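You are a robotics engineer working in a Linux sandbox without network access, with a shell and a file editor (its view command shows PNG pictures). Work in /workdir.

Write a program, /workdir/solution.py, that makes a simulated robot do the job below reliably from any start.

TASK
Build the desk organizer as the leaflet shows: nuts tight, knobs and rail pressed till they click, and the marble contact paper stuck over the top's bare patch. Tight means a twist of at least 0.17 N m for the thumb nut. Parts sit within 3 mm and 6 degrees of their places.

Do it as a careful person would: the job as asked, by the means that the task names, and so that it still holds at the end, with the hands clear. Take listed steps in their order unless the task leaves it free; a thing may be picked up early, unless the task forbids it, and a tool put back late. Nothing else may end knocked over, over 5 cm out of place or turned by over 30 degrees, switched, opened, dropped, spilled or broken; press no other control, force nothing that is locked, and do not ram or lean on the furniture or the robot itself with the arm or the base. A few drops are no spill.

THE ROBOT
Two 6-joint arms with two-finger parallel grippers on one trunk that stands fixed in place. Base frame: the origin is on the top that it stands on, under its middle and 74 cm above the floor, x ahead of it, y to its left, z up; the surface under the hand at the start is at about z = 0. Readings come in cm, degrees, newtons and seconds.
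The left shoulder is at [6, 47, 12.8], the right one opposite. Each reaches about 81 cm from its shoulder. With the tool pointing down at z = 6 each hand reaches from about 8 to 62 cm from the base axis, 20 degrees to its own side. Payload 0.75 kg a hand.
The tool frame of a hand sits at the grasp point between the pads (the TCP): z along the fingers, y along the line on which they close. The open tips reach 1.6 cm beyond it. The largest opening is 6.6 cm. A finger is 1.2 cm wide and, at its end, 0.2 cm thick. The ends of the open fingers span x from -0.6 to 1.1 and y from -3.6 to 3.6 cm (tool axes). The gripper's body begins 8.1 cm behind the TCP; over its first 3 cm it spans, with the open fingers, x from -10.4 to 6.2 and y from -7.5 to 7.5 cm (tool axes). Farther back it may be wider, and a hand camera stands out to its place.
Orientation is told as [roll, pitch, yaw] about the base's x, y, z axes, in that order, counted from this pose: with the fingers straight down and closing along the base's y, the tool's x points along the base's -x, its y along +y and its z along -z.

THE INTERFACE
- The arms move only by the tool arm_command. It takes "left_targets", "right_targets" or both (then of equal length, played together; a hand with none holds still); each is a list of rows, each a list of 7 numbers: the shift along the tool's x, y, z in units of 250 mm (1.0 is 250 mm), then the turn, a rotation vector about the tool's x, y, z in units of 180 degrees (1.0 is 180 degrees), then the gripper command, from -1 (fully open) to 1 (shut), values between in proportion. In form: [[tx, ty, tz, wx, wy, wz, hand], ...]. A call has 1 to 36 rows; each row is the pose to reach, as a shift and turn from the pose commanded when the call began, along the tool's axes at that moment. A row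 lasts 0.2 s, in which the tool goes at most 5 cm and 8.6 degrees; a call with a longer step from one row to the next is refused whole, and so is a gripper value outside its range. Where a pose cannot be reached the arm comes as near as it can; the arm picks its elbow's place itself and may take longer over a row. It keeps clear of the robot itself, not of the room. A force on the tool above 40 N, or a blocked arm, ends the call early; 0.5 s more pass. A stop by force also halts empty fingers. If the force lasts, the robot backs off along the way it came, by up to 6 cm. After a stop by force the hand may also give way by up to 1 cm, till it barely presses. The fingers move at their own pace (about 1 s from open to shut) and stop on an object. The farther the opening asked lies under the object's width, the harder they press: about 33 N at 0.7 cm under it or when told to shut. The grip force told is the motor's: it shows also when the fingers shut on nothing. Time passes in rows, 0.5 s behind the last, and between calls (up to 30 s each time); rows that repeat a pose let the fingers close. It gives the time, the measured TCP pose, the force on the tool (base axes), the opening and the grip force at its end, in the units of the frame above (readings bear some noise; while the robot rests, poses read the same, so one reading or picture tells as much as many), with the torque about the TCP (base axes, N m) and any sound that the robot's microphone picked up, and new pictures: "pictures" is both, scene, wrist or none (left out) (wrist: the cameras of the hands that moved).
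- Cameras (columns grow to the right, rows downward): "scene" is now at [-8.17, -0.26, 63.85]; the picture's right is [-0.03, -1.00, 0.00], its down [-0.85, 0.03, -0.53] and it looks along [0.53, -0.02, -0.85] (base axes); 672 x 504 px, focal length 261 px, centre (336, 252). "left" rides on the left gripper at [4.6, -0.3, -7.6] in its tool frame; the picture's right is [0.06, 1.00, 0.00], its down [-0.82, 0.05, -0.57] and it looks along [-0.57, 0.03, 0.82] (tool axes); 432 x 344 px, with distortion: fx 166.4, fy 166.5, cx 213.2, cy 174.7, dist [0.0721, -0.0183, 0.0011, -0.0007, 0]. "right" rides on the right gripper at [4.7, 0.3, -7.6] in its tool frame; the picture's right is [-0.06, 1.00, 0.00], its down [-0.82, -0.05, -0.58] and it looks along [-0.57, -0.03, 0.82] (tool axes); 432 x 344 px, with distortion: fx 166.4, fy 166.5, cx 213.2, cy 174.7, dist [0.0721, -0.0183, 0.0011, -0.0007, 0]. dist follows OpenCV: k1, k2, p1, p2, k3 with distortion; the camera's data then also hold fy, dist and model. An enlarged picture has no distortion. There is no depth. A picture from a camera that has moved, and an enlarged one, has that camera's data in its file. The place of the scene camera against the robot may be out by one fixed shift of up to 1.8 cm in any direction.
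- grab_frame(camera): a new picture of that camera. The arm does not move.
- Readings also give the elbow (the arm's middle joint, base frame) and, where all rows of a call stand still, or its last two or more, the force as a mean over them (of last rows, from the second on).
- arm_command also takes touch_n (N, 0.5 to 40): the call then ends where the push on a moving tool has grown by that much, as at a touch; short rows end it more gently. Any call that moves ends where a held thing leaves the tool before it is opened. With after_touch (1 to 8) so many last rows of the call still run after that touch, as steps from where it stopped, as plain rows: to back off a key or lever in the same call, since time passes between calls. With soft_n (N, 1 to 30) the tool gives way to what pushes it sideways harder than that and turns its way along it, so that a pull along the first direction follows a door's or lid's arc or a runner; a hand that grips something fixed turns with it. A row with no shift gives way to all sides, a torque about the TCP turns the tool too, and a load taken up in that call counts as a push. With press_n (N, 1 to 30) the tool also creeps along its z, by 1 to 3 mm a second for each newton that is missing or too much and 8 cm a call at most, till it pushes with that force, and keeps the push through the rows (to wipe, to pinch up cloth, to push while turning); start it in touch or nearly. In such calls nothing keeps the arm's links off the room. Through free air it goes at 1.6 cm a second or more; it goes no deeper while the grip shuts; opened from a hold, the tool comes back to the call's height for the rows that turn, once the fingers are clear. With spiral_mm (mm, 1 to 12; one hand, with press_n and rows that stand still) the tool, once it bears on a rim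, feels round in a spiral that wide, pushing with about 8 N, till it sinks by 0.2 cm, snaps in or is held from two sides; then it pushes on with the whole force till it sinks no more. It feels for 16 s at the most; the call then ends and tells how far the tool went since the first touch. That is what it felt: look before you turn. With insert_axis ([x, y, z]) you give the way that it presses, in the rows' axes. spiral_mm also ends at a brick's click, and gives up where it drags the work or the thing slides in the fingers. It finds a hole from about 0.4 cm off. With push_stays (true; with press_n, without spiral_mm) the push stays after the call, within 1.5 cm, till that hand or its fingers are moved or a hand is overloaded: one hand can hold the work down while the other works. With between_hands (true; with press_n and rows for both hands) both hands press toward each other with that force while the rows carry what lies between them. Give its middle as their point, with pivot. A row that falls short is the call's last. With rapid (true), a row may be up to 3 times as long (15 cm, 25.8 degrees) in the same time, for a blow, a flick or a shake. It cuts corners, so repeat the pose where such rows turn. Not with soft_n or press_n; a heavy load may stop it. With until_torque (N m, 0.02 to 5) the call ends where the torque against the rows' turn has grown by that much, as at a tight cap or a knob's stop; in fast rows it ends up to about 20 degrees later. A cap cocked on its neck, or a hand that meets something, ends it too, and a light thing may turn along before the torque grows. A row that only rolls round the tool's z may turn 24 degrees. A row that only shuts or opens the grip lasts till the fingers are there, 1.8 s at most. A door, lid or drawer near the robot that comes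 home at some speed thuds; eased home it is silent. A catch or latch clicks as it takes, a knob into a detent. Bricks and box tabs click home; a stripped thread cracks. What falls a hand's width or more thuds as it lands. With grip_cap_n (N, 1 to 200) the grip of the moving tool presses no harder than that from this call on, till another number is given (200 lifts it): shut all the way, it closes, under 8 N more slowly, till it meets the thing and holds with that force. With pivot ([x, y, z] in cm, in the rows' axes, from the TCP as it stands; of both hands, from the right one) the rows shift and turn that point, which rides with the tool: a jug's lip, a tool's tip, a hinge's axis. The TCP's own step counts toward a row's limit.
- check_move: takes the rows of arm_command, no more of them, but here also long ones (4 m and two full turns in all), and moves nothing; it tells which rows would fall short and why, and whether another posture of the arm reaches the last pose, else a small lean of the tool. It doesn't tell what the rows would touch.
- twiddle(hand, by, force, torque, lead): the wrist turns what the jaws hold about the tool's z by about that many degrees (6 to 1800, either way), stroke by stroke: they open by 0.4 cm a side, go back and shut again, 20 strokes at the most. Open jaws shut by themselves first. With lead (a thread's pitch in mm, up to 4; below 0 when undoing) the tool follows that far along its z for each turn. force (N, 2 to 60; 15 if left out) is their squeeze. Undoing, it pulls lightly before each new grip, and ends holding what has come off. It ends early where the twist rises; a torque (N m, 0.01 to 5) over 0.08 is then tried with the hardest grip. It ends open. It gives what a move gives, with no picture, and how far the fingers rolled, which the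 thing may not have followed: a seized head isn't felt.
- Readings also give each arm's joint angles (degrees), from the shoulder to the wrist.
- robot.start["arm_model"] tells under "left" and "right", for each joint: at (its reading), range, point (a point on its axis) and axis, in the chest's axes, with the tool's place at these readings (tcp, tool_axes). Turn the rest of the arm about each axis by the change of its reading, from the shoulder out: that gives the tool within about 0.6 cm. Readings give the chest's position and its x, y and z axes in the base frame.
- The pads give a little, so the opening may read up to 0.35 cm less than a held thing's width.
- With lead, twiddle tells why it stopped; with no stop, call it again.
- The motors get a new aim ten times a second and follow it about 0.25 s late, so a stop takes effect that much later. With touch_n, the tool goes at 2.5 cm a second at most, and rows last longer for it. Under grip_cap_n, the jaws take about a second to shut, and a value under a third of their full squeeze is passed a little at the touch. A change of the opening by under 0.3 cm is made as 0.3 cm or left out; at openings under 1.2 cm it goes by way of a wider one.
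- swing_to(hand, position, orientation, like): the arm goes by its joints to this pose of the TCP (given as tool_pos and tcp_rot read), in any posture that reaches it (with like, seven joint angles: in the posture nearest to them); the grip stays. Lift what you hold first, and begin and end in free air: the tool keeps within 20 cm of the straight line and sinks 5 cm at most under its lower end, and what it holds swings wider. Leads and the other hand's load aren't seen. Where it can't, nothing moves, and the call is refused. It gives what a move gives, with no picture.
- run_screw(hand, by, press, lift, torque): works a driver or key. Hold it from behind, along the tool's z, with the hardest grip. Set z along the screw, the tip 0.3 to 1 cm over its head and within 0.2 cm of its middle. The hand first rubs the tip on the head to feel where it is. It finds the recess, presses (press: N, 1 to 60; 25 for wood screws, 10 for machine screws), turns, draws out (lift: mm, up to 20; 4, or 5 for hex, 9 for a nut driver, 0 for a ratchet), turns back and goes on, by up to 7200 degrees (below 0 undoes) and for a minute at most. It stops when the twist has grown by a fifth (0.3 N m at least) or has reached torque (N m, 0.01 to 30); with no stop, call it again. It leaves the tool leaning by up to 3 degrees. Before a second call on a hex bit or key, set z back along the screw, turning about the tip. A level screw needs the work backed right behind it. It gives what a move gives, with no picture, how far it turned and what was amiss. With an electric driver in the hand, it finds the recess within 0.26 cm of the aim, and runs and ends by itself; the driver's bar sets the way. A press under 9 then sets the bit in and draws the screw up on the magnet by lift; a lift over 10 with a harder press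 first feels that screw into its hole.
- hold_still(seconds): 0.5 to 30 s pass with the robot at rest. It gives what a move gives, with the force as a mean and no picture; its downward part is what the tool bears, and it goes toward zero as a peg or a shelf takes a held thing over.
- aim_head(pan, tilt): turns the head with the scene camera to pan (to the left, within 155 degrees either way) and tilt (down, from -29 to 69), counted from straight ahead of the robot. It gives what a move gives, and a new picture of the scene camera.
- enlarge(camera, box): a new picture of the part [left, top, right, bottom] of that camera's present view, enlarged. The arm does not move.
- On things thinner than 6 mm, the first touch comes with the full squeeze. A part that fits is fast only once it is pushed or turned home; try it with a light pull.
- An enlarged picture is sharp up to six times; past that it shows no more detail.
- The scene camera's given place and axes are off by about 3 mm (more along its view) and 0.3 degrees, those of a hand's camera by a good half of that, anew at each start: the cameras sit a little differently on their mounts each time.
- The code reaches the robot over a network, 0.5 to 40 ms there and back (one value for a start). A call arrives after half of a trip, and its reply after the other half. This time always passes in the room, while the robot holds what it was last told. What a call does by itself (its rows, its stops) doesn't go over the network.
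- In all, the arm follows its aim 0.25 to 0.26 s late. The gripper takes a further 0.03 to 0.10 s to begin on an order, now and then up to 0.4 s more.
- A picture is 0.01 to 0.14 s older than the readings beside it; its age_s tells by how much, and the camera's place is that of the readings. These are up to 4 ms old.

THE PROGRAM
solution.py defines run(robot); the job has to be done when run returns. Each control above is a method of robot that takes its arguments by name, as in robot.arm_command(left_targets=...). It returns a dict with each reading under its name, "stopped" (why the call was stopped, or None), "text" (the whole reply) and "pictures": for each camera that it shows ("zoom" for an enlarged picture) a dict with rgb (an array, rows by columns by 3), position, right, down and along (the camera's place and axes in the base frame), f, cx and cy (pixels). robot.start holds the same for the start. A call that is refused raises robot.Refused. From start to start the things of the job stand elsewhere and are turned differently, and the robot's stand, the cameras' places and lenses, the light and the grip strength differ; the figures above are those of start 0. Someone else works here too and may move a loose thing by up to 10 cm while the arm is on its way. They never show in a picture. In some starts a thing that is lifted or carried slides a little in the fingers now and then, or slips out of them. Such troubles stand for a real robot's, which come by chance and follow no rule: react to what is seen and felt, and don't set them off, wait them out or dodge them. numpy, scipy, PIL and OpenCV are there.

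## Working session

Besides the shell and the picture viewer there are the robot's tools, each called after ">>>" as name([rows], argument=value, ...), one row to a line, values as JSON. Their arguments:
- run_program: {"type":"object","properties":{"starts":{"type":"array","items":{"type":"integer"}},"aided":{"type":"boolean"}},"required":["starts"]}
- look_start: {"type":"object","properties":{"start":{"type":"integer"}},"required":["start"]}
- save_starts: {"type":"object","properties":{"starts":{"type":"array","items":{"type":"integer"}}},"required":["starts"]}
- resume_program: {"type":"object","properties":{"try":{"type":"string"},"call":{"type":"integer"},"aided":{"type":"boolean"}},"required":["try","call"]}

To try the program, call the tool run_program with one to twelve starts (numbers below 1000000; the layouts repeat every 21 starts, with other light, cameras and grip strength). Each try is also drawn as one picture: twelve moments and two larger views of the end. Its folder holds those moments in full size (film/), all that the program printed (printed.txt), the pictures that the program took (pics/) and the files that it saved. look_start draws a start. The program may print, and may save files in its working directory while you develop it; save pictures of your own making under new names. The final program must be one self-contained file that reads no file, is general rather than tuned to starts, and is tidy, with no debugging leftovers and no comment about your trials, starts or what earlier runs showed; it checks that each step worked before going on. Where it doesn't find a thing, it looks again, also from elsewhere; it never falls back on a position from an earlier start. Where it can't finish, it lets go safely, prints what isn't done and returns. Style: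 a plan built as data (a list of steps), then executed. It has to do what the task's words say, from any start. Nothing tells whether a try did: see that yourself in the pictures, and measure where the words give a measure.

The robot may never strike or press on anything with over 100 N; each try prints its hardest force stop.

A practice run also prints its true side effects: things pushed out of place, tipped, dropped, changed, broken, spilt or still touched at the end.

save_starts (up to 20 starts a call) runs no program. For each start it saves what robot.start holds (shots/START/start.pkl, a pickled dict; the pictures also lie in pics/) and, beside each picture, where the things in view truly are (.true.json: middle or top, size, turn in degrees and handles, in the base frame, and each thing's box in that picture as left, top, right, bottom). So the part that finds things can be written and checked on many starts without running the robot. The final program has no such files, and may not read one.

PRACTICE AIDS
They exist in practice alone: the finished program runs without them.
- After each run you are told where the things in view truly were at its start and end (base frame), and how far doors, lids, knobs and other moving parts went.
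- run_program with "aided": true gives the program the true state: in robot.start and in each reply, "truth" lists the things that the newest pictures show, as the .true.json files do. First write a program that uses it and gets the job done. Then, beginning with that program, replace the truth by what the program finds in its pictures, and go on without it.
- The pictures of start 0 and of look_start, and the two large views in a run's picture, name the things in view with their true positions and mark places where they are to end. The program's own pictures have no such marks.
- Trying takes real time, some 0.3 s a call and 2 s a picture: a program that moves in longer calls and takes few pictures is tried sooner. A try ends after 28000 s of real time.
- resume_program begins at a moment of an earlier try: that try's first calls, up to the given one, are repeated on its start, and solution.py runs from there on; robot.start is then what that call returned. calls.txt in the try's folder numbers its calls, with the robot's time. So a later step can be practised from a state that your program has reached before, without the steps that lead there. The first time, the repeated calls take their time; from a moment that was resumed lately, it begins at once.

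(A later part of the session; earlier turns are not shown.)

>>> run_program(starts=[65,66,68,69,70,73,74,75,76,77,79,82], aided=true)

```text
start 65: the program ran to its end; ended at 1062 s after 928 calls; force stops 0; side effects: none; picture: runs/058_start65/film.png
truly, at the start (base frame, cm): organizer base middle [26.8, 2.0, 4.2], turned -90.0 degrees; short upright middle [17.8, 37.4, 3.6], turned -83.0 degrees; short upright middle [19.5, 24.9, 3.6], turned -83.0 degrees; short upright middle [23.2, 31.7, 3.6], turned -83.0 degrees; back panel middle [27.8, 32.3, 3.6], turned -83.0 degrees; top panel middle [32.3, 32.9, 6.6], turned -83.0 degrees; little drawer middle [46.3, -18.2, 4.9], turned -75.0 degrees; little drawer middle [20.2, -20.9, 4.9], turned -77.0 degrees; tall cup middle [31.9, -50.3, 4.5], turned -60.0 degrees; short cup middle [10.3, -0.2, 2.3], turned 20.0 degrees; marble contact paper middle [33.9, -26.2, 6.0], turned -89.0 degrees; thumb nut middle [16.4, 1.0, 1.1], turned -42.0 degrees; thumb nut middle [21.2, -31.1, 1.1], turned 140.0 degrees; drawer knob middle [48.4, 10.5, 1.3], turned -152.0 degrees; drawer knob middle [48.9, -29.3, 1.3], turned -32.0 degrees; brass rail middle [41.7, 12.2, 0.4], turned 131.0 degrees
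truly, at the end (base frame, cm): organizer base middle [21.1, 6.1, 4.2], turned -110.0 degrees; short upright middle [19.1, 1.9, 3.8], turned 160.0 degrees; short upright middle [24.6, 16.9, 3.8], turned 160.0 degrees; short upright middle [21.8, 9.4, 3.8], turned -20.0 degrees; back panel middle [26.7, 7.7, 3.8], turned -110.0 degrees; top panel middle [22.2, 9.4, 7.0], turned -110.0 degrees; little drawer middle [46.3, -18.2, 4.9], turned -75.0 degrees; little drawer middle [20.2, -20.9, 4.9], turned -77.0 degrees; tall cup middle [31.9, -50.3, 4.5], turned -60.0 degrees; short cup middle [10.2, -0.1, 2.3], turned 20.0 degrees; marble contact paper middle [33.9, -26.2, 6.0], turned -89.0 degrees; thumb nut middle [25.7, 18.9, 8.4], turned -51.0 degrees; thumb nut middle [18.8, -0.3, 8.5], turned -72.0 degrees; drawer knob middle [48.4, 10.5, 1.3], turned -152.0 degrees; drawer knob middle [48.9, -29.3, 1.3], turned -32.0 degrees; brass rail middle [41.7, 12.2, 0.4], turned 131.0 degrees
tighten the nuts FAILED the fingers came off the nut call 586
tighten the nuts FAILED something is in the way of the right arm call 627
tighten the nuts FAILED the fingers came off the nut call 656
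tighten the nuts FAILED the fingers came off the nut call 681
tighten the nuts FAILED something is in the way of the right arm call 711
tighten the nuts FAILED the fingers came off the nut call 735
stick the paper over the patch FAILED no paper is in sight and within reach call 823
stick the paper over the patch FAILED no paper is in sight and within reach call 840
stick the paper over the patch FAILED no paper is in sight and within reach call 857
stick the paper over the patch FAILED no paper is in sight and within reach call 874
stick the paper over the patch FAILED no paper is in sight and within reach call 891
stick the paper over the patch FAILED no paper is in sight and within reach call 908
stick the paper over the patch FAILED no paper is in sight and within reach call 925
NOT DONE 10 stick the paper over the patch
saved end call 928 t 1048.0
real 2288 cpu 162

start 66: the program ran to its end; ended at 1041 s after 751 calls; force stops 0; side effects: none; picture: runs/058_start66/film.png
truly, at the start (base frame, cm): organizer base middle [31.5, -1.7, 4.2], turned -88.0 degrees; short upright middle [19.4, 37.2, 3.6], turned -106.0 degrees; short upright middle [16.0, 25.1, 3.6], turned -106.0 degrees; short upright middle [22.1, 29.9, 3.6], turned -106.0 degrees; back panel middle [26.6, 28.6, 3.6], turned -106.0 degrees; top panel middle [31.0, 27.4, 6.6], turned -106.0 degrees; little drawer middle [55.2, -21.9, 4.9], turned 141.0 degrees; little drawer middle [19.9, -41.1, 4.9], turned 102.0 degrees; tall cup middle [34.6, -52.6, 4.5], turned 68.0 degrees; short cup middle [19.3, -14.1, 2.3], turned -174.0 degrees; marble contact paper middle [26.9, -34.3, 6.0], turned -93.0 degrees; thumb nut middle [48.2, -18.3, 1.1], turned -2.0 degrees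; thumb nut middle [42.7, -15.9, 1.1], turned -92.0 degrees; drawer knob middle [47.3, 33.3, 1.3], turned 178.0 degrees; drawer knob middle [48.0, 26.1, 1.3], turned 138.0 degrees; brass rail middle [45.4, -2.5, 3.2], turned -91.0 degrees
truly, at the end (base frame, cm): organizer base middle [32.1, -2.4, 4.2], turned -89.0 degrees; short upright middle [31.9, -7.0, 3.8], turned -179.0 degrees; short upright middle [31.4, 9.0, 3.8], turned -178.0 degrees; short upright middle [31.7, 1.0, 3.8], turned 1.0 degrees; back panel middle [36.8, 1.1, 3.8], turned 91.0 degrees; top panel middle [32.1, 1.1, 7.0], turned -89.0 degrees; little drawer middle [55.2, -21.9, 4.9], turned 141.0 degrees; little drawer middle [19.9, -41.1, 4.9], turned 102.0 degrees; tall cup middle [34.6, -52.6, 4.5], turned 68.0 degrees; short cup middle [19.3, -14.1, 2.3], turned -174.0 degrees; marble contact paper middle [26.9, -34.3, 6.0], turned -93.0 degrees; thumb nut middle [31.8, 11.2, 8.6], turned -1.0 degrees; thumb nut middle [23.0, 7.1, 1.1], turned -18.0 degrees; drawer knob middle [47.3, 33.3, 1.3], turned 178.0 degrees; drawer knob middle [48.0, 26.1, 1.3], turned 138.0 degrees; brass rail middle [45.4, -2.5, 3.2], turned -91.0 degrees
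start the left nut FAILED the left arm was stopped: stopped in row 5 (left hand): the held thing left the tool; the commanded pose is no call 327
start the right nut FAILED the nut is not where it was call 488
start the right nut FAILED no nut is in sight and within reach call 538
start the right nut FAILED no nut is in sight and within reach call 576
start the right nut FAILED no nut is in sight and within reach call 624
start the right nut FAILED no nut is in sight and within reach call 662
start the right nut FAILED no nut is in sight and within reach call 710
start the right nut FAILED no nut is in sight and within reach call 748
NOT DONE 8 start the right nut
saved end call 751 t 1040.8
real 1850 cpu 172

start 68: the program ran to its end; ended at 1525 s after 1121 calls; force stops 0; side effects: none; picture: runs/058_start68/film.png
truly, at the start (base frame, cm): organizer base middle [32.5, -10.4, 4.2], turned -95.0 degrees; short upright middle [22.2, 32.4, 3.6], turned -95.0 degrees; short upright middle [21.0, 19.9, 3.6], turned -95.0 degrees; short upright middle [26.2, 25.7, 3.6], turned -95.0 degrees; back panel middle [30.8, 25.3, 3.6], turned -95.0 degrees; top panel middle [35.4, 24.9, 6.6], turned -95.0 degrees; little drawer middle [57.2, -35.3, 4.9], turned 53.0 degrees; little drawer middle [17.4, -32.7, 4.9], turned -77.0 degrees; tall cup middle [29.9, -37.4, 4.5], turned 86.0 degrees; short cup middle [22.8, -46.1, 2.3], turned -174.0 degrees; marble contact paper middle [40.8, -37.6, 6.0], turned -88.0 degrees; thumb nut middle [24.7, -30.9, 1.1], turned 119.0 degrees; thumb nut middle [6.7, -15.6, 1.1], turned -3.0 degrees; drawer knob middle [17.6, -17.3, 1.3], turned 42.0 degrees; drawer knob middle [21.9, -10.3, 1.3], turned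 -17.0 degrees; brass rail middle [52.0, -13.5, 0.4], turned 79.0 degrees
truly, at the end (base frame, cm): organizer base middle [30.2, -4.7, 4.2], turned -91.0 degrees; short upright middle [29.6, -9.3, 3.8], turned 179.0 degrees; short upright middle [29.9, 6.7, 3.8], turned 179.0 degrees; short upright middle [29.8, -1.3, 3.8], turned -1.0 degrees; back panel middle [35.2, -1.4, 3.8], turned 89.0 degrees; top panel middle [30.2, -1.3, 7.0], turned -91.0 degrees; little drawer middle [30.1, 2.8, 4.0], turned -91.0 degrees; little drawer middle [30.0, -5.2, 4.0], turned -91.0 degrees; tall cup middle [32.9, -17.1, 5.5], turned 100.0 degrees; short cup middle [27.0, -17.1, 3.3], turned 50.0 degrees; marble contact paper middle [29.2, -1.2, 7.4], turned -91.0 degrees; thumb nut middle [30.0, -11.5, 8.4], turned -3.0 degrees; thumb nut middle [30.4, 8.9, 8.4], turned -75.0 degrees; drawer knob middle [24.6, -5.2, 4.0], turned 89.0 degrees; drawer knob middle [24.7, 2.9, 4.0], turned 89.0 degrees; brass rail middle [34.8, -1.3, 8.8], turned 89.0 degrees
saved end call 1121 t 1524.5
real 2925 cpu 193

start 69: the program ran to its end; ended at 520 s after 510 calls; force stops 0; side effects: none; picture: runs/058_start69/film.png
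truly, at the start (base frame, cm): organizer base middle [31.6, -6.2, 4.2], turned 94.0 degrees; short upright middle [24.8, 31.6, 3.6], turned -85.0 degrees; short upright middle [26.0, 19.1, 3.6], turned -85.0 degrees; short upright middle [30.0, 25.8, 3.6], turned -85.0 degrees; back panel middle [34.5, 26.2, 3.6], turned -85.0 degrees; top panel middle [39.1, 26.7, 6.6], turned -85.0 degrees; little drawer middle [48.5, -29.2, 4.9], turned -50.0 degrees; little drawer middle [59.7, -40.0, 4.9], turned -4.0 degrees; tall cup middle [23.2, -46.6, 4.5], turned -151.0 degrees; short cup middle [48.3, -49.1, 2.3], turned 6.0 degrees; marble contact paper middle [36.6, -32.6, 6.0], turned -95.0 degrees; thumb nut middle [37.8, -45.7, 1.1], turned 144.0 degrees; thumb nut middle [25.9, -32.1, 1.1], turned 9.0 degrees; drawer knob middle [44.3, 14.4, 1.3], turned -84.0 degrees; drawer knob middle [52.8, -4.3, 1.3], turned 74.0 degrees; brass rail middle [18.8, -4.4, 2.1], turned 69.0 degrees
truly, at the end (base frame, cm): organizer base middle [33.6, -4.2, 4.2], turned -95.0 degrees; short upright middle [33.5, -0.8, 3.8], turned -5.0 degrees; short upright middle [34.2, 7.2, 3.8], turned 176.0 degrees; short upright middle [32.8, -8.7, 3.8], turned 175.0 degrees; back panel middle [38.6, -1.2, 3.8], turned 85.0 degrees; top panel middle [39.0, 26.7, 6.6], turned -85.0 degrees; little drawer middle [48.5, -29.2, 4.9], turned -50.0 degrees; little drawer middle [59.7, -40.0, 4.9], turned -4.0 degrees; tall cup middle [23.2, -46.6, 4.5], turned -151.0 degrees; short cup middle [48.3, -49.1, 2.3], turned 6.0 degrees; marble contact paper middle [36.6, -32.6, 6.0], turned -95.0 degrees; thumb nut middle [37.8, -45.7, 1.1], turned 144.0 degrees; thumb nut middle [25.9, -32.1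, 1.1], turned 9.0 degrees; drawer knob middle [44.3, 14.4, 1.3], turned -84.0 degrees; drawer knob middle [52.8, -4.3, 1.3], turned 74.0 degrees; brass rail middle [18.8, -4.4, 2.1], turned 69.0 degrees
fit the back panel FAILED the back sits 9 mm and 6 degrees off its place call 344
lay the top on FAILED no top is in sight and within reach call 405
lay the top on FAILED no top is in sight and within reach call 422
lay the top on FAILED no top is in sight and within reach call 439
lay the top on FAILED no top is in sight and within reach call 456
lay the top on FAILED no top is in sight and within reach call 473
lay the top on FAILED no top is in sight and within reach call 490
lay the top on FAILED no top is in sight and within reach call 507
NOT DONE 6 lay the top on
saved end call 510 t 502.5
real 1307 cpu 163

start 70: the program ran to its end; ended at 1555 s after 1203 calls; force stops 0; side effects: none; picture: runs/058_start70/film.png
truly, at the start (base frame, cm): organizer base middle [28.3, -1.8, 4.2], turned -91.0 degrees; short upright middle [13.4, 32.9, 3.6], turned -82.0 degrees; short upright middle [15.1, 20.5, 3.6], turned -82.0 degrees; short upright middle [18.8, 27.3, 3.6], turned -82.0 degrees; back panel middle [23.4, 28.0, 3.6], turned -82.0 degrees; top panel middle [27.9, 28.6, 6.6], turned -82.0 degrees; little drawer middle [40.3, -25.1, 4.9], turned 176.0 degrees; little drawer middle [31.9, -53.3, 4.9], turned -168.0 degrees; tall cup middle [49.5, -42.4, 4.5], turned 133.0 degrees; short cup middle [1.8, -28.9, 2.3], turned -15.0 degrees; marble contact paper middle [25.2, -34.2, 6.0], turned -102.0 degrees; thumb nut middle [19.0, -31.8, 1.1], turned 152.0 degrees; drawer knob middle [42.8, -34.4, 1.3], turned -152.0 degrees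; brass rail middle [12.6, -14.9, 2.1], turned 152.0 degrees; fittings block middle [40.8, -3.0, 0.9], turned -90.0 degrees; peeling block middle [26.9, -34.6, 3.0], turned -102.0 degrees
truly, at the end (base frame, cm): organizer base middle [30.9, -2.7, 4.2], turned -94.0 degrees; short upright middle [30.1, -7.3, 3.8], turned 176.0 degrees; short upright middle [30.7, 0.7, 3.8], turned -5.0 degrees; back panel middle [36.2, 0.3, 3.8], turned 86.0 degrees; top panel middle [31.2, 0.7, 7.0], turned -94.0 degrees; little drawer middle [30.7, -3.3, 4.0], turned -94.0 degrees; little drawer middle [31.3, 4.6, 4.0], turned -94.0 degrees; tall cup middle [32.8, -15.5, 5.5], turned 174.0 degrees; short cup middle [27.0, -15.0, 3.3], turned 100.0 degrees; marble contact paper middle [30.3, 0.8, 7.4], turned -95.0 degrees; thumb nut middle [31.9, 10.8, 8.4], turned -152.0 degrees; thumb nut middle [30.4, -9.5, 8.4], turned 22.0 degrees; drawer knob middle [25.3, -2.9, 4.0], turned 86.0 degrees; drawer knob middle [25.8, 5.0, 4.0], turned 86.0 degrees; brass rail middle [35.8, 0.3, 8.8], turned 86.0 degrees; kraft bag middle [37.8, 57.5, 6.4]
start the right nut FAILED the nut did not find its way in call 510
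press the left knob in FAILED the knob is not to be seen in its place call 1060
press the left knob in FAILED the knob is not to be seen in its place call 1072
NOT DONE 14 press the left knob in
saved end call 1203 t 1554.5
real 2887 cpu 181

start 73: the program ran to its end; ended at 1524 s after 1144 calls; force stops 0; side effects: none; picture: runs/058_start73/film.png
truly, at the start (base frame, cm): organizer base middle [29.7, 0.9, 4.2], turned -89.0 degrees; short upright middle [26.9, 42.9, 3.6], turned -110.0 degrees; short upright middle [22.6, 31.1, 3.6], turned -110.0 degrees; short upright middle [29.1, 35.4, 3.6], turned -110.0 degrees; back panel middle [33.4, 33.8, 3.6], turned -110.0 degrees; top panel middle [37.7, 32.2, 6.6], turned -110.0 degrees; little drawer middle [52.0, -19.2, 4.9], turned -82.0 degrees; little drawer middle [62.8, -34.0, 4.9], turned -1.0 degrees; tall cup middle [19.5, -23.5, 4.5], turned -145.0 degrees; short cup middle [14.5, 4.0, 2.3], turned 60.0 degrees; marble contact paper middle [38.5, -26.0, 6.0], turned -86.0 degrees; thumb nut middle [32.3, -28.8, 1.1], turned 39.0 degrees; thumb nut middle [50.7, -47.8, 1.1], turned 111.0 degrees; drawer knob middle [40.6, -7.0, 1.3], turned 60.0 degrees; drawer knob middle [44.9, -9.1, 1.3], turned -16.0 degrees; brass rail middle [43.0, 12.6, 0.4], turned 64.0 degrees
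truly, at the end (base frame, cm): organizer base middle [30.4, 0.4, 4.2], turned -90.0 degrees; short upright middle [29.9, 3.8, 3.8], turned -180.0 degrees; short upright middle [29.9, 11.8, 3.8], turned -179.0 degrees; short upright middle [30.0, -4.2, 3.8], turned -180.0 degrees; back panel middle [35.4, 3.8, 3.8], turned -90.0 degrees; top panel middle [30.4, 3.9, 7.0], turned -90.0 degrees; little drawer middle [30.2, 7.9, 4.0], turned -90.0 degrees; little drawer middle [30.3, -0.2, 4.0], turned -90.0 degrees; tall cup middle [33.4, -12.2, 5.5], turned -159.0 degrees; short cup middle [27.5, -12.1, 3.3], turned 2.0 degrees; marble contact paper middle [29.5, 3.9, 7.4], turned -90.0 degrees; thumb nut middle [30.4, -6.4, 8.4], turned 99.0 degrees; thumb nut middle [30.3, 14.0, 8.4], turned 128.0 degrees; drawer knob middle [24.8, -0.2, 4.0], turned 90.0 degrees; drawer knob middle [24.8, 7.9, 4.0], turned 90.0 degrees; brass rail middle [35.0, 3.9, 8.8], turned 90.0 degrees
saved end call 1144 t 1524.2
real 3031 cpu 183

start 74: the program ran to its end; ended at 1591 s after 1182 calls; force stops 0; side effects: none; picture: runs/058_start74/film.png
truly, at the start (base frame, cm): organizer base middle [17.2, 11.0, 4.2], turned -90.0 degrees; short upright middle [33.3, 36.1, 3.6], turned -76.0 degrees; short upright middle [36.4, 23.9, 3.6], turned -76.0 degrees; short upright middle [39.3, 31.2, 3.6], turned -76.0 degrees; back panel middle [43.8, 32.3, 3.6], turned -76.0 degrees; top panel middle [48.2, 33.4, 6.6], turned -76.0 degrees; little drawer middle [50.1, -32.3, 4.9], turned -9.0 degrees; little drawer middle [48.6, -11.2, 4.9], turned 1.0 degrees; tall cup middle [58.1, -20.1, 4.5], turned -169.0 degrees; short cup middle [39.5, -14.0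, 2.3], turned 83.0 degrees; marble contact paper middle [38.5, -29.1, 6.0], turned -90.0 degrees; thumb nut middle [31.9, -22.9, 1.1], turned 165.0 degrees; thumb nut middle [37.8, -41.4, 1.1], turned 159.0 degrees; drawer knob middle [49.5, -16.3, 1.3], turned -141.0 degrees; drawer knob middle [39.6, -7.2, 1.3], turned 155.0 degrees; brass rail middle [37.5, 10.6, 0.4], turned 144.0 degrees
truly, at the end (base frame, cm): organizer base middle [16.5, 12.8, 4.2], turned -94.0 degrees; short upright middle [15.8, 8.2, 3.8], turned -4.0 degrees; short upright middle [16.8, 24.2, 3.8], turned 177.0 degrees; short upright middle [16.3, 16.2, 3.8], turned -4.0 degrees; back panel middle [21.7, 15.9, 3.8], turned -94.0 degrees; top panel middle [16.7, 16.2, 7.0], turned -93.0 degrees; little drawer middle [16.4, 12.3, 4.0], turned -93.0 degrees; little drawer middle [16.8, 20.2, 4.0], turned -94.0 degrees; tall cup middle [18.7, 0.1, 5.5], turned -170.0 degrees; short cup middle [12.8, 0.4, 3.3], turned 65.0 degrees; marble contact paper middle [15.8, 16.3, 7.4], turned -94.0 degrees; thumb nut middle [16.1, 6.0, 8.4], turned -120.0 degrees; thumb nut middle [17.4, 26.4, 8.4], turned 58.0 degrees; drawer knob middle [10.9, 12.6, 4.0], turned -93.0 degrees; drawer knob middle [11.4, 20.6, 4.0], turned 86.0 degrees; brass rail middle [21.3, 15.9, 8.8], turned -94.0 degrees
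tighten the nuts FAILED the fingers came off the nut call 652
tighten the nuts FAILED the fingers missed the nut call 691
saved end call 1182 t 1590.8
real 3179 cpu 193

start 75: the program ran to its end; ended at 1534 s after 1165 calls; force stops 0; side effects: none; picture: runs/058_start75/film.png
truly, at the start (base frame, cm): organizer base middle [34.4, 3.7, 4.2], turned -90.0 degrees; short upright middle [20.0, 42.4, 3.6], turned -88.0 degrees; short upright middle [20.5, 29.8, 3.6], turned -88.0 degrees; short upright middle [24.9, 36.3, 3.6], turned -88.0 degrees; back panel middle [29.5, 36.5, 3.6], turned -88.0 degrees; top panel middle [34.1, 36.7, 6.6], turned -88.0 degrees; little drawer middle [49.8, -16.8, 4.9], turned -56.0 degrees; little drawer middle [46.2, -40.3, 4.9], turned -178.0 degrees; tall cup middle [17.2, -27.3, 4.5], turned 28.0 degrees; short cup middle [14.9, 5.3, 2.3], turned 104.0 degrees; marble contact paper middle [38.4, -27.6, 6.0], turned -87.0 degrees; thumb nut middle [26.4, -28.1, 1.1], turned 119.0 degrees; thumb nut middle [21.9, -15.8, 1.1], turned 145.0 degrees; drawer knob middle [52.7, -0.9, 1.3], turned -83.0 degrees; drawer knob middle [52.4, 15.5, 1.3], turned 4.0 degrees; brass rail middle [50.0, 1.8, 3.2], turned -100.0 degrees
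truly, at the end (base frame, cm): organizer base middle [27.9, 3.9, 4.2], turned -97.0 degrees; short upright middle [27.0, -0.7, 3.8], turned 173.0 degrees; short upright middle [28.8, 15.2, 3.8], turned 174.0 degrees; short upright middle [27.9, 7.3, 3.8], turned -6.0 degrees; back panel middle [33.3, 6.7, 3.8], turned 83.0 degrees; top panel middle [28.4, 7.3, 7.0], turned -96.0 degrees; little drawer middle [27.8, 3.3, 4.0], turned -96.0 degrees; little drawer middle [28.7, 11.3, 4.0], turned -97.0 degrees; tall cup middle [29.4, -8.8, 5.5], turned 23.0 degrees; short cup middle [23.6, -8.1, 3.3], turned 7.0 degrees; marble contact paper middle [27.5, 7.4, 7.4], turned -97.0 degrees; thumb nut middle [27.2, -2.9, 8.4], turned 158.0 degrees; thumb nut middle [29.5, 17.4, 8.4], turned 20.0 degrees; drawer knob middle [22.3, 3.9, 4.0], turned 84.0 degrees; drawer knob middle [23.2, 11.9, 4.0], turned 83.0 degrees; brass rail middle [33.0, 6.8, 8.8], turned -97.0 degrees
saved end call 1165 t 1533.8
real 3001 cpu 171

start 76: the program ran to its end; ended at 1456 s after 1113 calls; force stops 1, the hardest at 40 N; side effects: none; picture: runs/058_start76/film.png
truly, at the start (base frame, cm): organizer base middle [28.0, 1.7, 4.2], turned -90.0 degrees; short upright middle [32.2, 39.8, 3.6], turned -98.0 degrees; short upright middle [30.5, 27.3, 3.6], turned -98.0 degrees; short upright middle [35.9, 32.9, 3.6], turned -98.0 degrees; back panel middle [40.5, 32.3, 3.6], turned -98.0 degrees; top panel middle [45.0, 31.7, 6.6], turned -98.0 degrees; little drawer middle [37.7, -43.3, 4.9], turned 107.0 degrees; little drawer middle [57.5, -21.6, 4.9], turned -156.0 degrees; tall cup middle [18.9, -28.2, 4.5], turned -131.0 degrees; short cup middle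 [23.2, -45.0, 2.3], turned 3.0 degrees; marble contact paper middle [39.4, -28.7, 6.0], turned -81.0 degrees; thumb nut middle [27.4, -17.7, 1.1], turned -162.0 degrees; thumb nut middle [21.1, -35.9, 1.1], turned 21.0 degrees; drawer knob middle [44.6, -9.1, 1.3], turned -157.0 degrees; drawer knob middle [43.2, -13.7, 1.3], turned 177.0 degrees; brass rail middle [46.8, 0.6, 2.1], turned -115.0 degrees
truly, at the end (base frame, cm): organizer base middle [28.5, 1.4, 4.2], turned -92.0 degrees; short upright middle [27.9, -3.2, 3.8], turned 178.0 degrees; short upright middle [28.5, 12.8, 3.8], turned 178.0 degrees; short upright middle [28.2, 4.8, 3.8], turned -2.0 degrees; back panel middle [33.6, 4.6, 3.8], turned 88.0 degrees; top panel middle [28.7, 4.8, 7.0], turned -92.0 degrees; little drawer middle [28.7, 8.6, 4.0], turned -92.0 degrees; little drawer middle [28.4, 0.8, 4.0], turned -92.0 degrees; tall cup middle [30.9, -11.2, 5.5], turned -133.0 degrees; short cup middle [25.0, -11.0, 3.3], turned -149.0 degrees; marble contact paper middle [27.8, 4.8, 7.4], turned -93.0 degrees; thumb nut middle [29.1, 15.0, 8.4], turned 168.0 degrees; thumb nut middle [28.2, -5.4, 8.4], turned 15.0 degrees; drawer knob middle [22.9, 1.0, 4.0], turned -92.0 degrees; drawer knob middle [23.2, 8.9, 4.0], turned -92.0 degrees; brass rail middle [33.3, 4.6, 8.8], turned -92.0 degrees
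slide the right drawer in FAILED the right arm was stopped: stopped in row 4 (right hand): the held thing left the tool; the commanded pose is  call 836
press the left knob in FAILED the right arm was stopped: stopped in row 3 (left hand): the force on the tool passed its limit at 40 N (the r call 975
saved end call 1113 t 1456.2
real 2872 cpu 176

start 77: the program ran to its end; ended at 1639 s after 1242 calls; force stops 0; side effects: none; picture: runs/058_start77/film.png
truly, at the start (base frame, cm): organizer base middle [31.4, -3.8, 4.2], turned -90.0 degrees; short upright middle [16.4, 35.3, 3.6], turned -88.0 degrees; short upright middle [16.8, 22.7, 3.6], turned -88.0 degrees; short upright middle [21.2, 29.2, 3.6], turned -88.0 degrees; back panel middle [25.8, 29.4, 3.6], turned -88.0 degrees; top panel middle [30.4, 29.5, 6.6], turned -88.0 degrees; little drawer middle [57.6, -33.7, 4.9], turned -129.0 degrees; little drawer middle [32.5, -52.9, 4.9], turned 53.0 degrees; tall cup middle [19.3, -46.9, 4.5], turned 14.0 degrees; short cup middle [17.7, -8.8, 2.3], turned 51.0 degrees; marble contact paper middle [39.7, -31.6, 6.0], turned -74.0 degrees; thumb nut middle [27.5, -38.5, 1.1], turned -134.0 degrees; thumb nut middle [24.8, -31.4, 1.1], turned 79.0 degrees; drawer knob middle [49.8, -28.6, 1.3], turned 179.0 degrees; drawer knob middle [19.4, 8.2, 1.3], turned -71.0 degrees; brass rail middle [45.7, 11.1, 2.1], turned -35.0 degrees
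truly, at the end (base frame, cm): organizer base middle [30.3, -0.6, 4.2], turned -90.0 degrees; short upright middle [29.8, -5.7, 3.8], turned 180.0 degrees; back panel middle [35.3, 2.8, 3.8], turned 90.0 degrees; top panel middle [30.3, 2.8, 7.0], turned -90.0 degrees; little drawer middle [30.2, 6.7, 4.0], turned -90.0 degrees; little drawer middle [30.2, -1.3, 4.0], turned -90.0 degrees; tall cup middle [33.3, -13.0, 5.6], turned 57.0 degrees; short cup middle [27.3, -13.2, 3.3], turned 7.0 degrees; marble contact paper middle [29.4, 2.8, 7.4], turned -90.0 degrees; thumb nut middle [30.3, -7.4, 8.4], turned -15.0 degrees; thumb nut middle [30.3, 13.0, 8.4], turned 66.0 degrees; drawer knob middle [24.7, -1.3, 4.0], turned -90.0 degrees; drawer knob middle [24.7, 6.7, 4.0], turned -90.0 degrees; brass rail middle [34.9, 2.8, 8.8], turned 90.0 degrees; kraft bag middle [42.8, 57.5, 6.4]; push pin tub middle [34.8, -68.0, 2.6], turned -80.0 degrees
start the right nut FAILED the nut is not where it was call 485
set the short cup in FAILED the short cup did not find its way in call 1212
saved end call 1242 t 1638.4
real 3117 cpu 220

start 79: the program ran to its end; ended at 465 s after 294 calls; force stops 0; side effects: none; picture: runs/058_start79/film.png
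truly, at the start (base frame, cm): organizer base middle [22.9, 0.6, 4.2], turned 86.0 degrees; short upright middle [26.5, 40.6, 3.6], turned -85.0 degrees; short upright middle [27.6, 28.1, 3.6], turned -85.0 degrees; short upright middle [31.6, 34.7, 3.6], turned -85.0 degrees; back panel middle [36.2, 35.1, 3.6], turned -85.0 degrees; top panel middle [40.8, 35.5, 6.6], turned -85.0 degrees; little drawer middle [37.9, -14.6, 4.9], turned -38.0 degrees; little drawer middle [43.5, -40.9, 4.9], turned 155.0 degrees; tall cup middle [0.8, -12.6, 4.5], turned 65.0 degrees; short cup middle [11.1, -7.8, 2.3], turned 89.0 degrees; marble contact paper middle [26.0, -31.0, 6.0], turned -75.0 degrees; thumb nut middle [19.2, -45.5, 1.1], turned -43.0 degrees; thumb nut middle [44.1, -31.1, 1.1], turned 135.0 degrees; drawer knob middle [35.8, -26.6, 1.3], turned 156.0 degrees; drawer knob middle [18.6, -20.7, 1.3], turned -148.0 degrees; brass rail middle [40.3, 12.1, 2.1], turned -90.0 degrees
truly, at the end (base frame, cm): organizer base middle [27.2, 0.7, 5.2], turned -80.0 degrees; short upright middle [26.5, 40.7, 3.6], turned -86.0 degrees; short upright middle [27.5, 28.0, 3.6], turned -86.0 degrees; short upright middle [31.6, 34.8, 3.6], turned -86.0 degrees; back panel middle [36.1, 35.1, 3.6], turned -86.0 degrees; top panel middle [40.7, 35.5, 6.6], turned -86.0 degrees; little drawer middle [42.5, -20.9, 4.9], turned 0.0 degrees; little drawer middle [43.5, -40.9, 4.9], turned 155.0 degrees; tall cup middle [0.8, -12.6, 4.5], turned 65.0 degrees; short cup middle [11.1, -7.8, 2.3], turned 89.0 degrees; marble contact paper middle [26.0, -31.0, 6.0], turned -75.0 degrees; thumb nut middle [19.2, -45.5, 1.1], turned -43.0 degrees; thumb nut middle [44.1,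 -31.1, 1.1], turned 135.0 degrees; drawer knob middle [35.8, -26.6, 1.3], turned 156.0 degrees; drawer knob middle [18.1, -29.9, 0.8], turned -173.0 degrees; brass rail middle [40.3, 12.1, 2.1], turned -90.0 degrees
set out the base FAILED the knob is not where it was call 105
fit the left upright FAILED the upright or its seat is not to be seen call 181
fit the left upright FAILED the upright or its seat is not to be seen call 197
fit the left upright FAILED the upright or its seat is not to be seen call 213
fit the left upright FAILED the upright or its seat is not to be seen call 229
fit the left upright FAILED the upright or its seat is not to be seen call 245
fit the left upright FAILED the upright or its seat is not to be seen call 261
fit the left upright FAILED the upright or its seat is not to be seen call 277
NOT DONE 2 fit the left upright
saved end call 294 t 464.9
real 1166 cpu 223

start 82: the program ran to its end; ended at 1540 s after 1159 calls; force stops 0; side effects: none; picture: runs/058_start82/film.png
truly, at the start (base frame, cm): organizer base middle [31.5, 0.8, 4.2], turned -91.0 degrees; short upright middle [29.9, 36.9, 3.6], turned -91.0 degrees; short upright middle [29.7, 24.3, 3.6], turned -91.0 degrees; short upright middle [34.4, 30.5, 3.6], turned -91.0 degrees; back panel middle [39.0, 30.5, 3.6], turned -91.0 degrees; top panel middle [43.6, 30.4, 6.6], turned -91.0 degrees; little drawer middle [15.7, -29.5, 4.9], turned -153.0 degrees; little drawer middle [65.1, -36.9, 4.9], turned -175.0 degrees; tall cup middle [53.7, -32.8, 4.5], turned -44.0 degrees; short cup middle [47.5, -11.9, 2.3], turned -142.0 degrees; marble contact paper middle [39.1, -27.4, 6.0], turned -75.0 degrees; thumb nut middle [28.7, -23.3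, 1.1], turned -126.0 degrees; thumb nut middle [24.8, -32.1, 1.1], turned -1.0 degrees; drawer knob middle [24.7, 30.0, 1.3], turned -50.0 degrees; drawer knob middle [53.7, 12.2, 1.3], turned -175.0 degrees; brass rail middle [16.5, 3.4, 2.1], turned -105.0 degrees
truly, at the end (base frame, cm): organizer base middle [32.4, 0.5, 4.2], turned -91.0 degrees; short upright middle [31.8, -4.1, 3.8], turned 179.0 degrees; short upright middle [32.2, 11.9, 3.8], turned 179.0 degrees; short upright middle [32.0, 3.9, 3.8], turned -1.0 degrees; back panel middle [37.5, 3.8, 3.8], turned 89.0 degrees; top panel middle [32.5, 3.9, 7.0], turned -91.0 degrees; little drawer middle [32.4, 7.8, 4.0], turned -91.0 degrees; little drawer middle [32.3, 0.0, 4.0], turned -91.0 degrees; tall cup middle [35.1, -12.1, 5.5], turned -46.0 degrees; short cup middle [29.2, -12.0, 3.3], turned -166.0 degrees; marble contact paper middle [31.5, 3.9, 7.4], turned -91.0 degrees; thumb nut middle [32.7, 14.1, 8.4], turned 72.0 degrees; thumb nut middle [32.2, -6.3, 8.4], turned -48.0 degrees; drawer knob middle [26.8, 0.2, 4.0], turned 89.0 degrees; drawer knob middle [26.9, 7.9, 4.0], turned 89.0 degrees; brass rail middle [37.1, 3.8, 8.8], turned -91.0 degrees
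start the right nut FAILED the nut did not find its way in call 448
start the right nut FAILED the nut or its seat is not to be seen call 464
saved end call 1159 t 1540.0
real 3381 cpu 172
```

```bash
cd /workdir; cat notes.sh; grep -v "trial\|^    \|tried" runs/058_start79/notes.txt | sed -n '1,200p' | awk '/#### 1/,/#### 3/' | cut -c1-220 | head -60; ls runs/058_start79/snap | head
```

```text
# notes.sh FROM TO RUN...
a=$1;b=$2;shift;shift
for d in "$@"; do echo == $d; awk -v a=$a -v b=$b 'BEGIN{k=a} /^####/{k=$2} k>=a&&k<=b' runs/$d/notes.txt | grep -vE '^cal|^errors|\[fit|^(left|right)_|^chest|^head|  measure|^ *~|^ *\^|^$|Traceback|devrun|step.skill|raise Tr|^ *File |return perform|step.bring|step.finish' | sed 's/  */ /g;s/\[ /[/g;s/ \]/]/g;s/\b0\./\./g' | cut -c1-170; done
110_fail.pkl
110_fail.png
156_fail.pkl
156_fail.png
173_fail.pkl
173_fail.png
190_fail.pkl
190_fail.png
207_fail.pkl
207_fail.png
```

View /workdir/runs/058_start79/film.png

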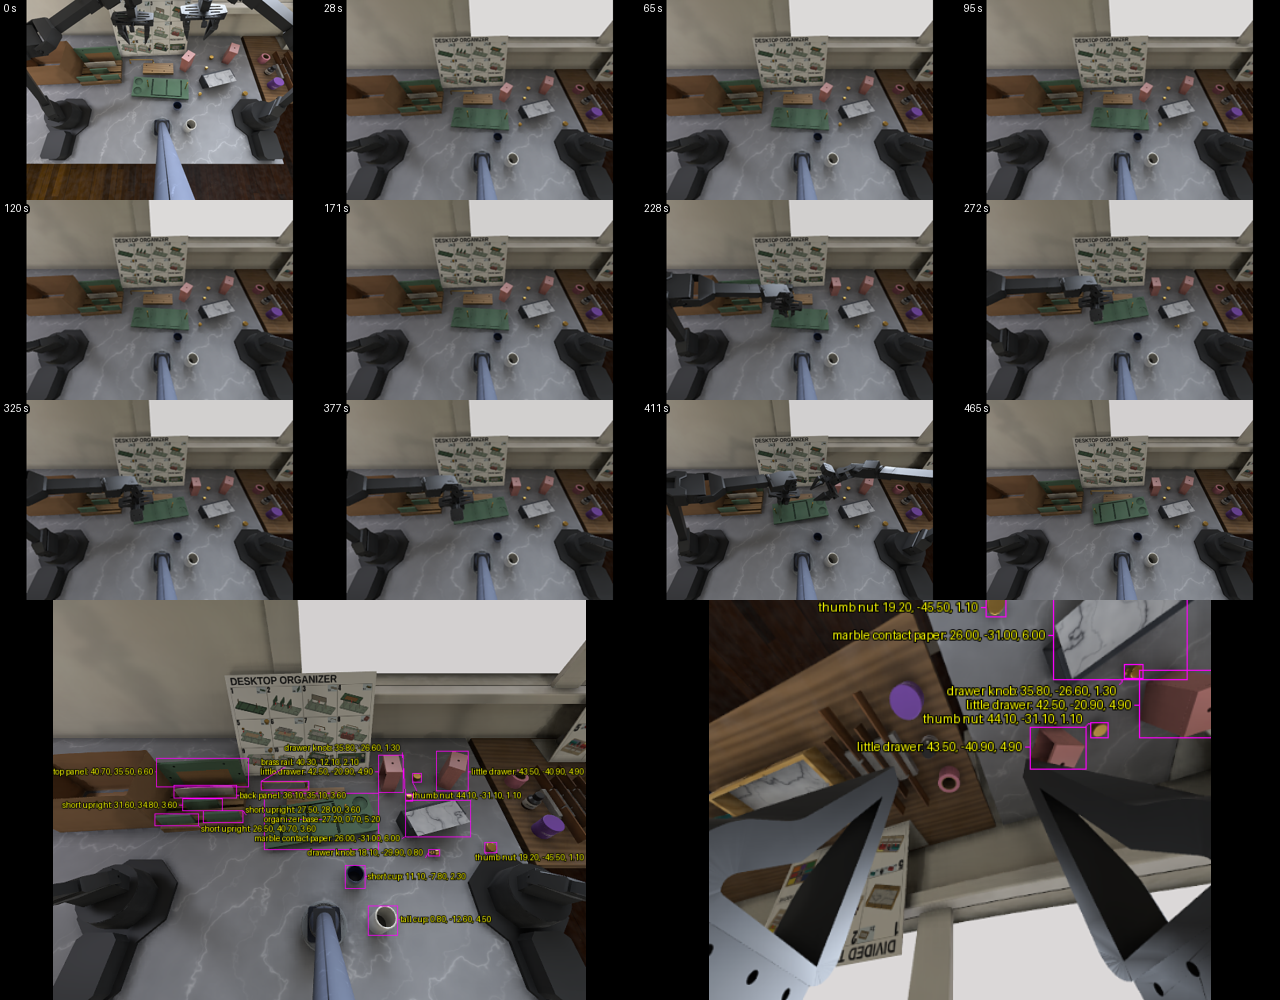

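```bash
cd /workdir; sh notes.sh 0 2 058_start79 | grep -v "trial" | head -90 | cut -c1-190; sh notes.sh 1 1 058_start79 | grep trial | sort -t'[' -k3 -n | head -5
```

```text
== 058_start79
#### 0 look over the desk call 0 t 0 real 0 cpu 1
 tried leaflet .67 [70.2 5.52 2.] [('leaflet', .99)]
 tried rack .63 [33.63 32.75 2.] [('rack', .96), ('rack', .82)]
 tried bag .61 [38.27 67.34 2.] [('bag', .82), ('bag', .82)]
 tried bag .45 [38.27 74.43 2.] [('bag', .72), ('bag', .72)]
 tried bag .43 [38.27 58.48 2.] [('bag', .71), ('bag', .71)]
 tried bag .42 [36.5 76.2 2.] [('bag', .79), ('bag', .57), ('bag', .59), ('bag', .61)]
 tried bag .41 [38.27 51.39 2.] [('bag', .66), ('bag', .62)]
 tried bag .39 [32.95 60.25 2.] [('bag', .46), ('bag', .54), ('bag', .49), ('bag', .5), ('bag', .5)]
 tried block .72 [35.43 .79 2.] [('block', .81), ('block', .74)]
 tried block .54 [57.44 -62.88 2.] [('block', .8), ('block', .83), ('block', .76)]
 tried block .54 [55.08 -62.88 2.] [('block', .74), ('block', .75), ('block', .79), ('block', .74), ('block', .79), ('block', .78)]
 tried block .52 [50.36 -62.88 2.] [('block', .72), ('block', .76), ('block', .74), ('block', .73), ('block', .68), ('block', .58)]
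 tried block .5 [52.72 -62.88 2.] [('block', .66), ('block', .72), ('block', .77), ('block', .77)]
 tried block .5 [53.51 -58.16 2.] [('block', .84), ('block', .75)]
 tried drawer .78 [41.24 -16.75 2.] [('drawer', .92), ('drawer', .74)]
 tried drawer .77 [48.13 -44.86 2.] [('drawer', .91), ('drawer', .72), ('drawer', .37)]
 tried stand .62 [44.85 14.23 2.] [('stand', .71), ('stand', .63), ('stand', .67)]
 tried stand .61 [44.85 2.03 2.] [('stand', .66)]
 tried stand .61 [45.87 5.08 2.] [('stand', .68), ('stand', .69), ('stand', .55)]
 tried stand .59 [47.9 15.25 2.] [('stand', .71), ('stand', .7), ('stand', .64)]
 tried stand .59 [28.59 -31.51 2.] [('stand', .75), ('stand', .56)]
 tried stand .57 [45.87 12.2 2.] [('stand', .73)]
 tried short cup .63 [12.08 -9.24 2.] [('short cup', .98)]
 tried tall cup .91 [1.58 -13.97 2.] [('tall cup', .98)]
 tried rail .79 [40.11 10.89 2.] [('rail', .85), ('rail', .84), ('rail', .64)]
 tried nut .9 [44.01 -31.58 2.] [('nut', .96), ('knob', .63)]
 tried nut .87 [19.44 -46.08 2.] [('nut', .96)]
 tried knob .83 [18.7 -21.49 2.] [('knob', .91)]
 tried knob .69 [35.73 -27.17 2.] [('knob', .94)]
#### 1 set out the base call 92 t 120.1 real 444 cpu 66
leg base True right 5.38 .0 [72.96 51.38 44.9 -.51 83.45 -102.02] [62.11 19.38 101.83 -.5 58.51 63.66] ['knob']
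park knob [18.53 -20.84] [12.5 -28.5]
 pick(desk, part, take)
 confirm(desk, part, arm)
d_arm.Trouble: the knob is not where it was
 TRUE base [. . 4.2] yaw 0 tilt 0 [.0, 8.4]
gone {'knob'}
 tried knob .57 [17.5 -29.32 2.] [('knob', .93), ('knob', .56), ('knob', .45), ('knob', .49), ('knob', .57)]
leg base True left 4.86 .0 [67.98 23.01 95.99 -3.63 59.59 65.39] [68.5 52.46 43.15 -3.63 82.99 -95.6] ['drawer']
park drawer [37.89 -14.68] [42.5 -21.]
 gripped drawer 4.66 [.01 -.04 .07 .34 .01 .09]
leg base True left .86 .0 [67.98 23.01 95.99 -3.63 59.59 65.39] [68.5 52.46 43.15 -3.63 82.99 -95.6] []
 gripped base .54 [.02 -.04 .1 -.22 .06 -.14]
 TRUE base [27.2 .7 5.2] yaw -80 tilt 8 [-.1, 10.5]
#### 2 fit the left upright call 164 t 255.3 real 853 cpu 202
leg upright True left 1.44 1.25 [45.8 -.04 124.49 -1.47 54.17 -40.73] [67.01 14.06 104.7 -3.62 59.84 -101.66] []
 gripped upright .7 [.01 .03 .22 -.11 -.02 .56]
 job.look(doubt)
d_arm.Trouble: the upright or its seat is not to be seen
 TRUE upright [-39.51 6.26 3.6] yaw -6 tilt 0 [.8, 6.4]
 TRUE upright [-10.88 -.11 6.3] yaw -90 tilt 18 [3.2, 9.3]
 TRUE upright [-32.82 10.25 3.6] yaw -6 tilt 0 [.8, 6.4]
 job.look(doubt)
d_arm.Trouble: the upright or its seat is not to be seen
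 TRUE upright [-39.51 6.26 3.6] yaw -6 tilt 0 [.8, 6.4]
 TRUE upright [-10.82 .28 6.4] yaw 91 tilt 20 [3.3, 9.5]
 TRUE upright [-32.82 10.25 3.6] yaw -6 tilt 0 [.8, 6.4]
 job.look(doubt)
d_arm.Trouble: the upright or its seat is not to be seen
 TRUE upright [-39.51 6.26 3.6] yaw -6 tilt 0 [.8, 6.4]
 TRUE upright [-10.88 -.11 6.5] yaw -90 tilt 19 [3.5, 9.6]
 TRUE upright [-32.82 10.25 3.6] yaw -6 tilt 0 [.8, 6.4]
 job.look(doubt)
d_arm.Trouble: the upright or its seat is not to be seen
 TRUE upright [-39.51 6.26 3.6] yaw -6 tilt 0 [.8, 6.4]
 TRUE upright [-10.82 .28 6.5] yaw 90 tilt 20 [3.4, 9.6]
 TRUE upright [-32.82 10.25 3.6] yaw -6 tilt 0 [.8, 6.4]
 job.look(doubt)
d_arm.Trouble: the upright or its seat is not to be seen
 TRUE upright [-39.51 6.26 3.6] yaw -6 tilt 0 [.8, 6.4]
 TRUE upright [-10.75 .07 6.6] yaw -90 tilt 19 [3.5, 9.6]
 TRUE upright [-32.82 10.25 3.6] yaw -6 tilt 0 [.8, 6.4]
 job.look(doubt)
d_arm.Trouble: the upright or its seat is not to be seen
 TRUE upright [-39.51 6.26 3.6] yaw -6 tilt 0 [.8, 6.4]
 TRUE upright [-10.82 .28 6.5] yaw 90 tilt 20 [3.4, 9.6]
 TRUE upright [-32.82 10.25 3.6] yaw -6 tilt 0 [.8, 6.4]
 job.look(doubt)
d_arm.Trouble: the upright or its seat is not to be seen
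 TRUE upright [-39.51 6.26 3.6] yaw -6 tilt 0 [.8, 6.4]
 TRUE upright [-10.8 -.23 6.7] yaw -90 tilt 19 [3.6, 9.7]
 TRUE upright [-32.82 10.25 3.6] yaw -6 tilt 0 [.8, 6.4]
 TRUE upright [-39.51 6.26 3.6] yaw -6 tilt 0 [.8, 6.4]
 TRUE upright [-52.08 5.83 31.8] yaw 98 tilt 4 [29.0, 34.7]
 TRUE upright [-32.82 10.25 3.6] yaw -6 tilt 0 [.8, 6.4]
park upright [23.29 52.63] [27.15 27.98]
trial [27. 1.] -75.0 [25.8]
trial [25. -4.] -90.0 [32.34]
trial [24. 1.] -90.0 [32.91]
trial [25. -4.] -90.0 [33.05]
trial [30. 4.] -105.0 [37.34]
```

```bash
cd /workdir; sh notes.sh 7 9 058_start65 | grep -v "trial\|seen\|lined" | head -100 | cut -c1-170
```

```text
== 058_start65
#### 7 start the left nut call 297 t 406.4 real 1047 cpu 115
leg nut True left .88 .0 [78.6 30.25 86.62 -.69 60.15 77.24] [57.85 8.24 105.37 -.66 63.39 -3.66] []
 gripped nut 2.37 [-.08 .05 .22 -.27 -.26 -.06]
 feel [-.09 -.02 .67]
 feel [-.09 -.02 .67]
 feel [-.09 -.02 .67]
 feel [-.09 -.02 .67]
 sits nut [.03 .28 1.34] .8
 TRUE nut [-13.6 . 8.6] yaw -149 tilt 0 [7.6, 9.7]
 TRUE nut [32.8 -5.8 1.1] yaw -130 tilt 0 [.0, 2.1]
#### 8 start the right nut call 391 t 522.7 real 1208 cpu 121
leg nut True right .82 .0 [46.24 -9.94 145.44 2.1 43.53 -25.51] [63.13 24.39 81.57 2.08 73.1 6.39] []
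 gripped nut 2.37 [-.02 .01 .1 -.21 .19 -.07]
 feel [.09 .04 .95]
 feel [-.05 . .51]
 feel [-.05 . .51]
 feel [-.05 . .51]
 sits nut [. .2 .] .61
 sits2 nut [.06 .14 .85] .78
 TRUE nut [-13.6 .1 8.6] yaw -149 tilt 0 [7.6, 9.7]
 TRUE nut [6.8 . 8.6] yaw 82 tilt 0 [7.5, 9.6]
#### 9 tighten the nuts call 485 t 637.4 real 1387 cpu 128
reach nut left .3 [58. 7.96 105.39 -.69 63.66 -3.36] []
reach nut right .44 [63.24 24.18 81.68 2.08 73.17 6.48] []
 bite left 36.33 .13 .12 2.37 [.04 .09 .15] 
 bite left -31.18 .13 .24 2.37 [.02 . .25] 
 bite left -120.96 .13 .41 2.37 [.04 .05 .05] 
 bite left -50.27 .13 .33 2.35 [-.05 .04 .09] 
 bite left -140.08 .13 .28 2.37 [-.02 -.07 .12] 
 bite left -50.52 .13 .32 2.37 [-.15 -.01 .09] 
 bite left -140.5 .13 .37 2.35 [.02 .04 .01] 
 bite right -81.02 .13 .18 2.2 [-.31 .08 -.16] 
 bite right -32.81 .13 .12 2.08 [-.06 -.18 -.13] 
 if not wind(arm, 25):
 regrip(arm, middle, 90 * (len(bites) % 2) - 160)
d_arm.Trouble: the fingers came off the nut
 TRUE nut [6.8 .02 8.6] yaw -15 tilt 0 [7.5, 9.6]
reach nut left .72 [57.04 7.15 106.89 -.69 62.98 -4.32] []
reach nut right 1.77 [63.44 26.52 78.71 2.08 73.81 -38.31] []
 bite right 116.45 .17 .19 2.2 [-.81 .12 -.25] 
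 arm.settle(frame(middle, -EZ, arm.tool[:3, 1]), np.zeros(3), tolerance(EZ, .1, .15, 1.5), 3)
 self.take_stock()
d_arm.Trouble: something is in the way of the right arm
 TRUE nut [6.8 .04 8.5] yaw 81 tilt 0 [7.4, 9.5]
reach nut left .78 [57.69 6.5 107.74 -.69 62.77 -3.67] []
reach nut right 1.69 [64.94 25.81 79.89 2.08 73.34 53.19] []
 if not wind(arm, 25):
 regrip(arm, middle, 90 * (len(bites) % 2) - 160)
d_arm.Trouble: the fingers came off the nut
 TRUE nut [6.8 .04 8.5] yaw 86 tilt 0 [7.4, 9.5]
reach nut left .78 [57.01 5.55 109.01 -.69 62.46 -4.35] []
reach nut right 1.74 [65.16 26.9 78.09 2.08 74.05 -81.59] []
 if not wind(arm, 25):
 regrip(arm, middle, 90 * (len(bites) % 2) - 160)
d_arm.Trouble: the fingers came off the nut
 TRUE nut [6.7 .03 8.5] yaw 83 tilt 0 [7.4, 9.5]
reach nut left .62 [56.79 4.85 109.93 -.69 62.23 -4.57] []
reach nut right 1.92 [65.24 27.68 76.79 2.08 74.56 98.49] []
 arm.settle(frame(middle, -EZ, arm.tool[:3, 1]), np.zeros(3), tolerance(EZ, .1, .15, 1.5), 3)
 self.take_stock()
d_arm.Trouble: something is in the way of the right arm
 TRUE nut [-13.6 -.06 8.4] yaw 59 tilt 0 [7.4, 9.5]
 TRUE nut [6.71 -.01 8.5] yaw 37 tilt 0 [7.4, 9.5]
reach nut left .8 [56.15 2.68 112.75 -.69 61.59 -5.21] []
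reach nut right 1.8 [65.08 30.05 72.84 2.08 76.15 -126.68] []
 if not wind(arm, 25):
 regrip(arm, middle, 90 * (len(bites) % 2) - 160)
d_arm.Trouble: the fingers came off the nut
 TRUE nut [-13.57 -.15 8.4] yaw 59 tilt 0 [7.4, 9.5]
 TRUE nut [6.8 .03 8.5] yaw 38 tilt 0 [7.4, 9.5]
reach nut left 1.61 [56.96 1.63 114.8 -.69 60.58 -4.4] []
reach nut right .83 [73.8 26.68 77.8 2.07 74.56 137.04] []
 bite left -121.96 .13 .31 2.37 [.08 .08 -.01] 
 bite left -49.86 .13 .19 2.37 [.01 .01 -.06] 
 bite left -121.3 .13 .27 2.37 [-.03 -.02 -.1] 
 bite left -49.95 .13 .26 2.37 [-.01 -.01 -.1] 
 bite left -139.32 .13 .31 2.37 [-.02 .08 -.15] 
 bite left -49.74 .13 .27 2.37 [-.06 -.02 -.16] 
 bite left -139.67 .13 .38 2.38 [-. .06 .05] 
 TRUE nut [-13.6 -.06 8.4] yaw 59 tilt 0 [7.4, 9.5]
 TRUE nut [6.8 .03 8.5] yaw 38 tilt 0 [7.4, 9.5]
```

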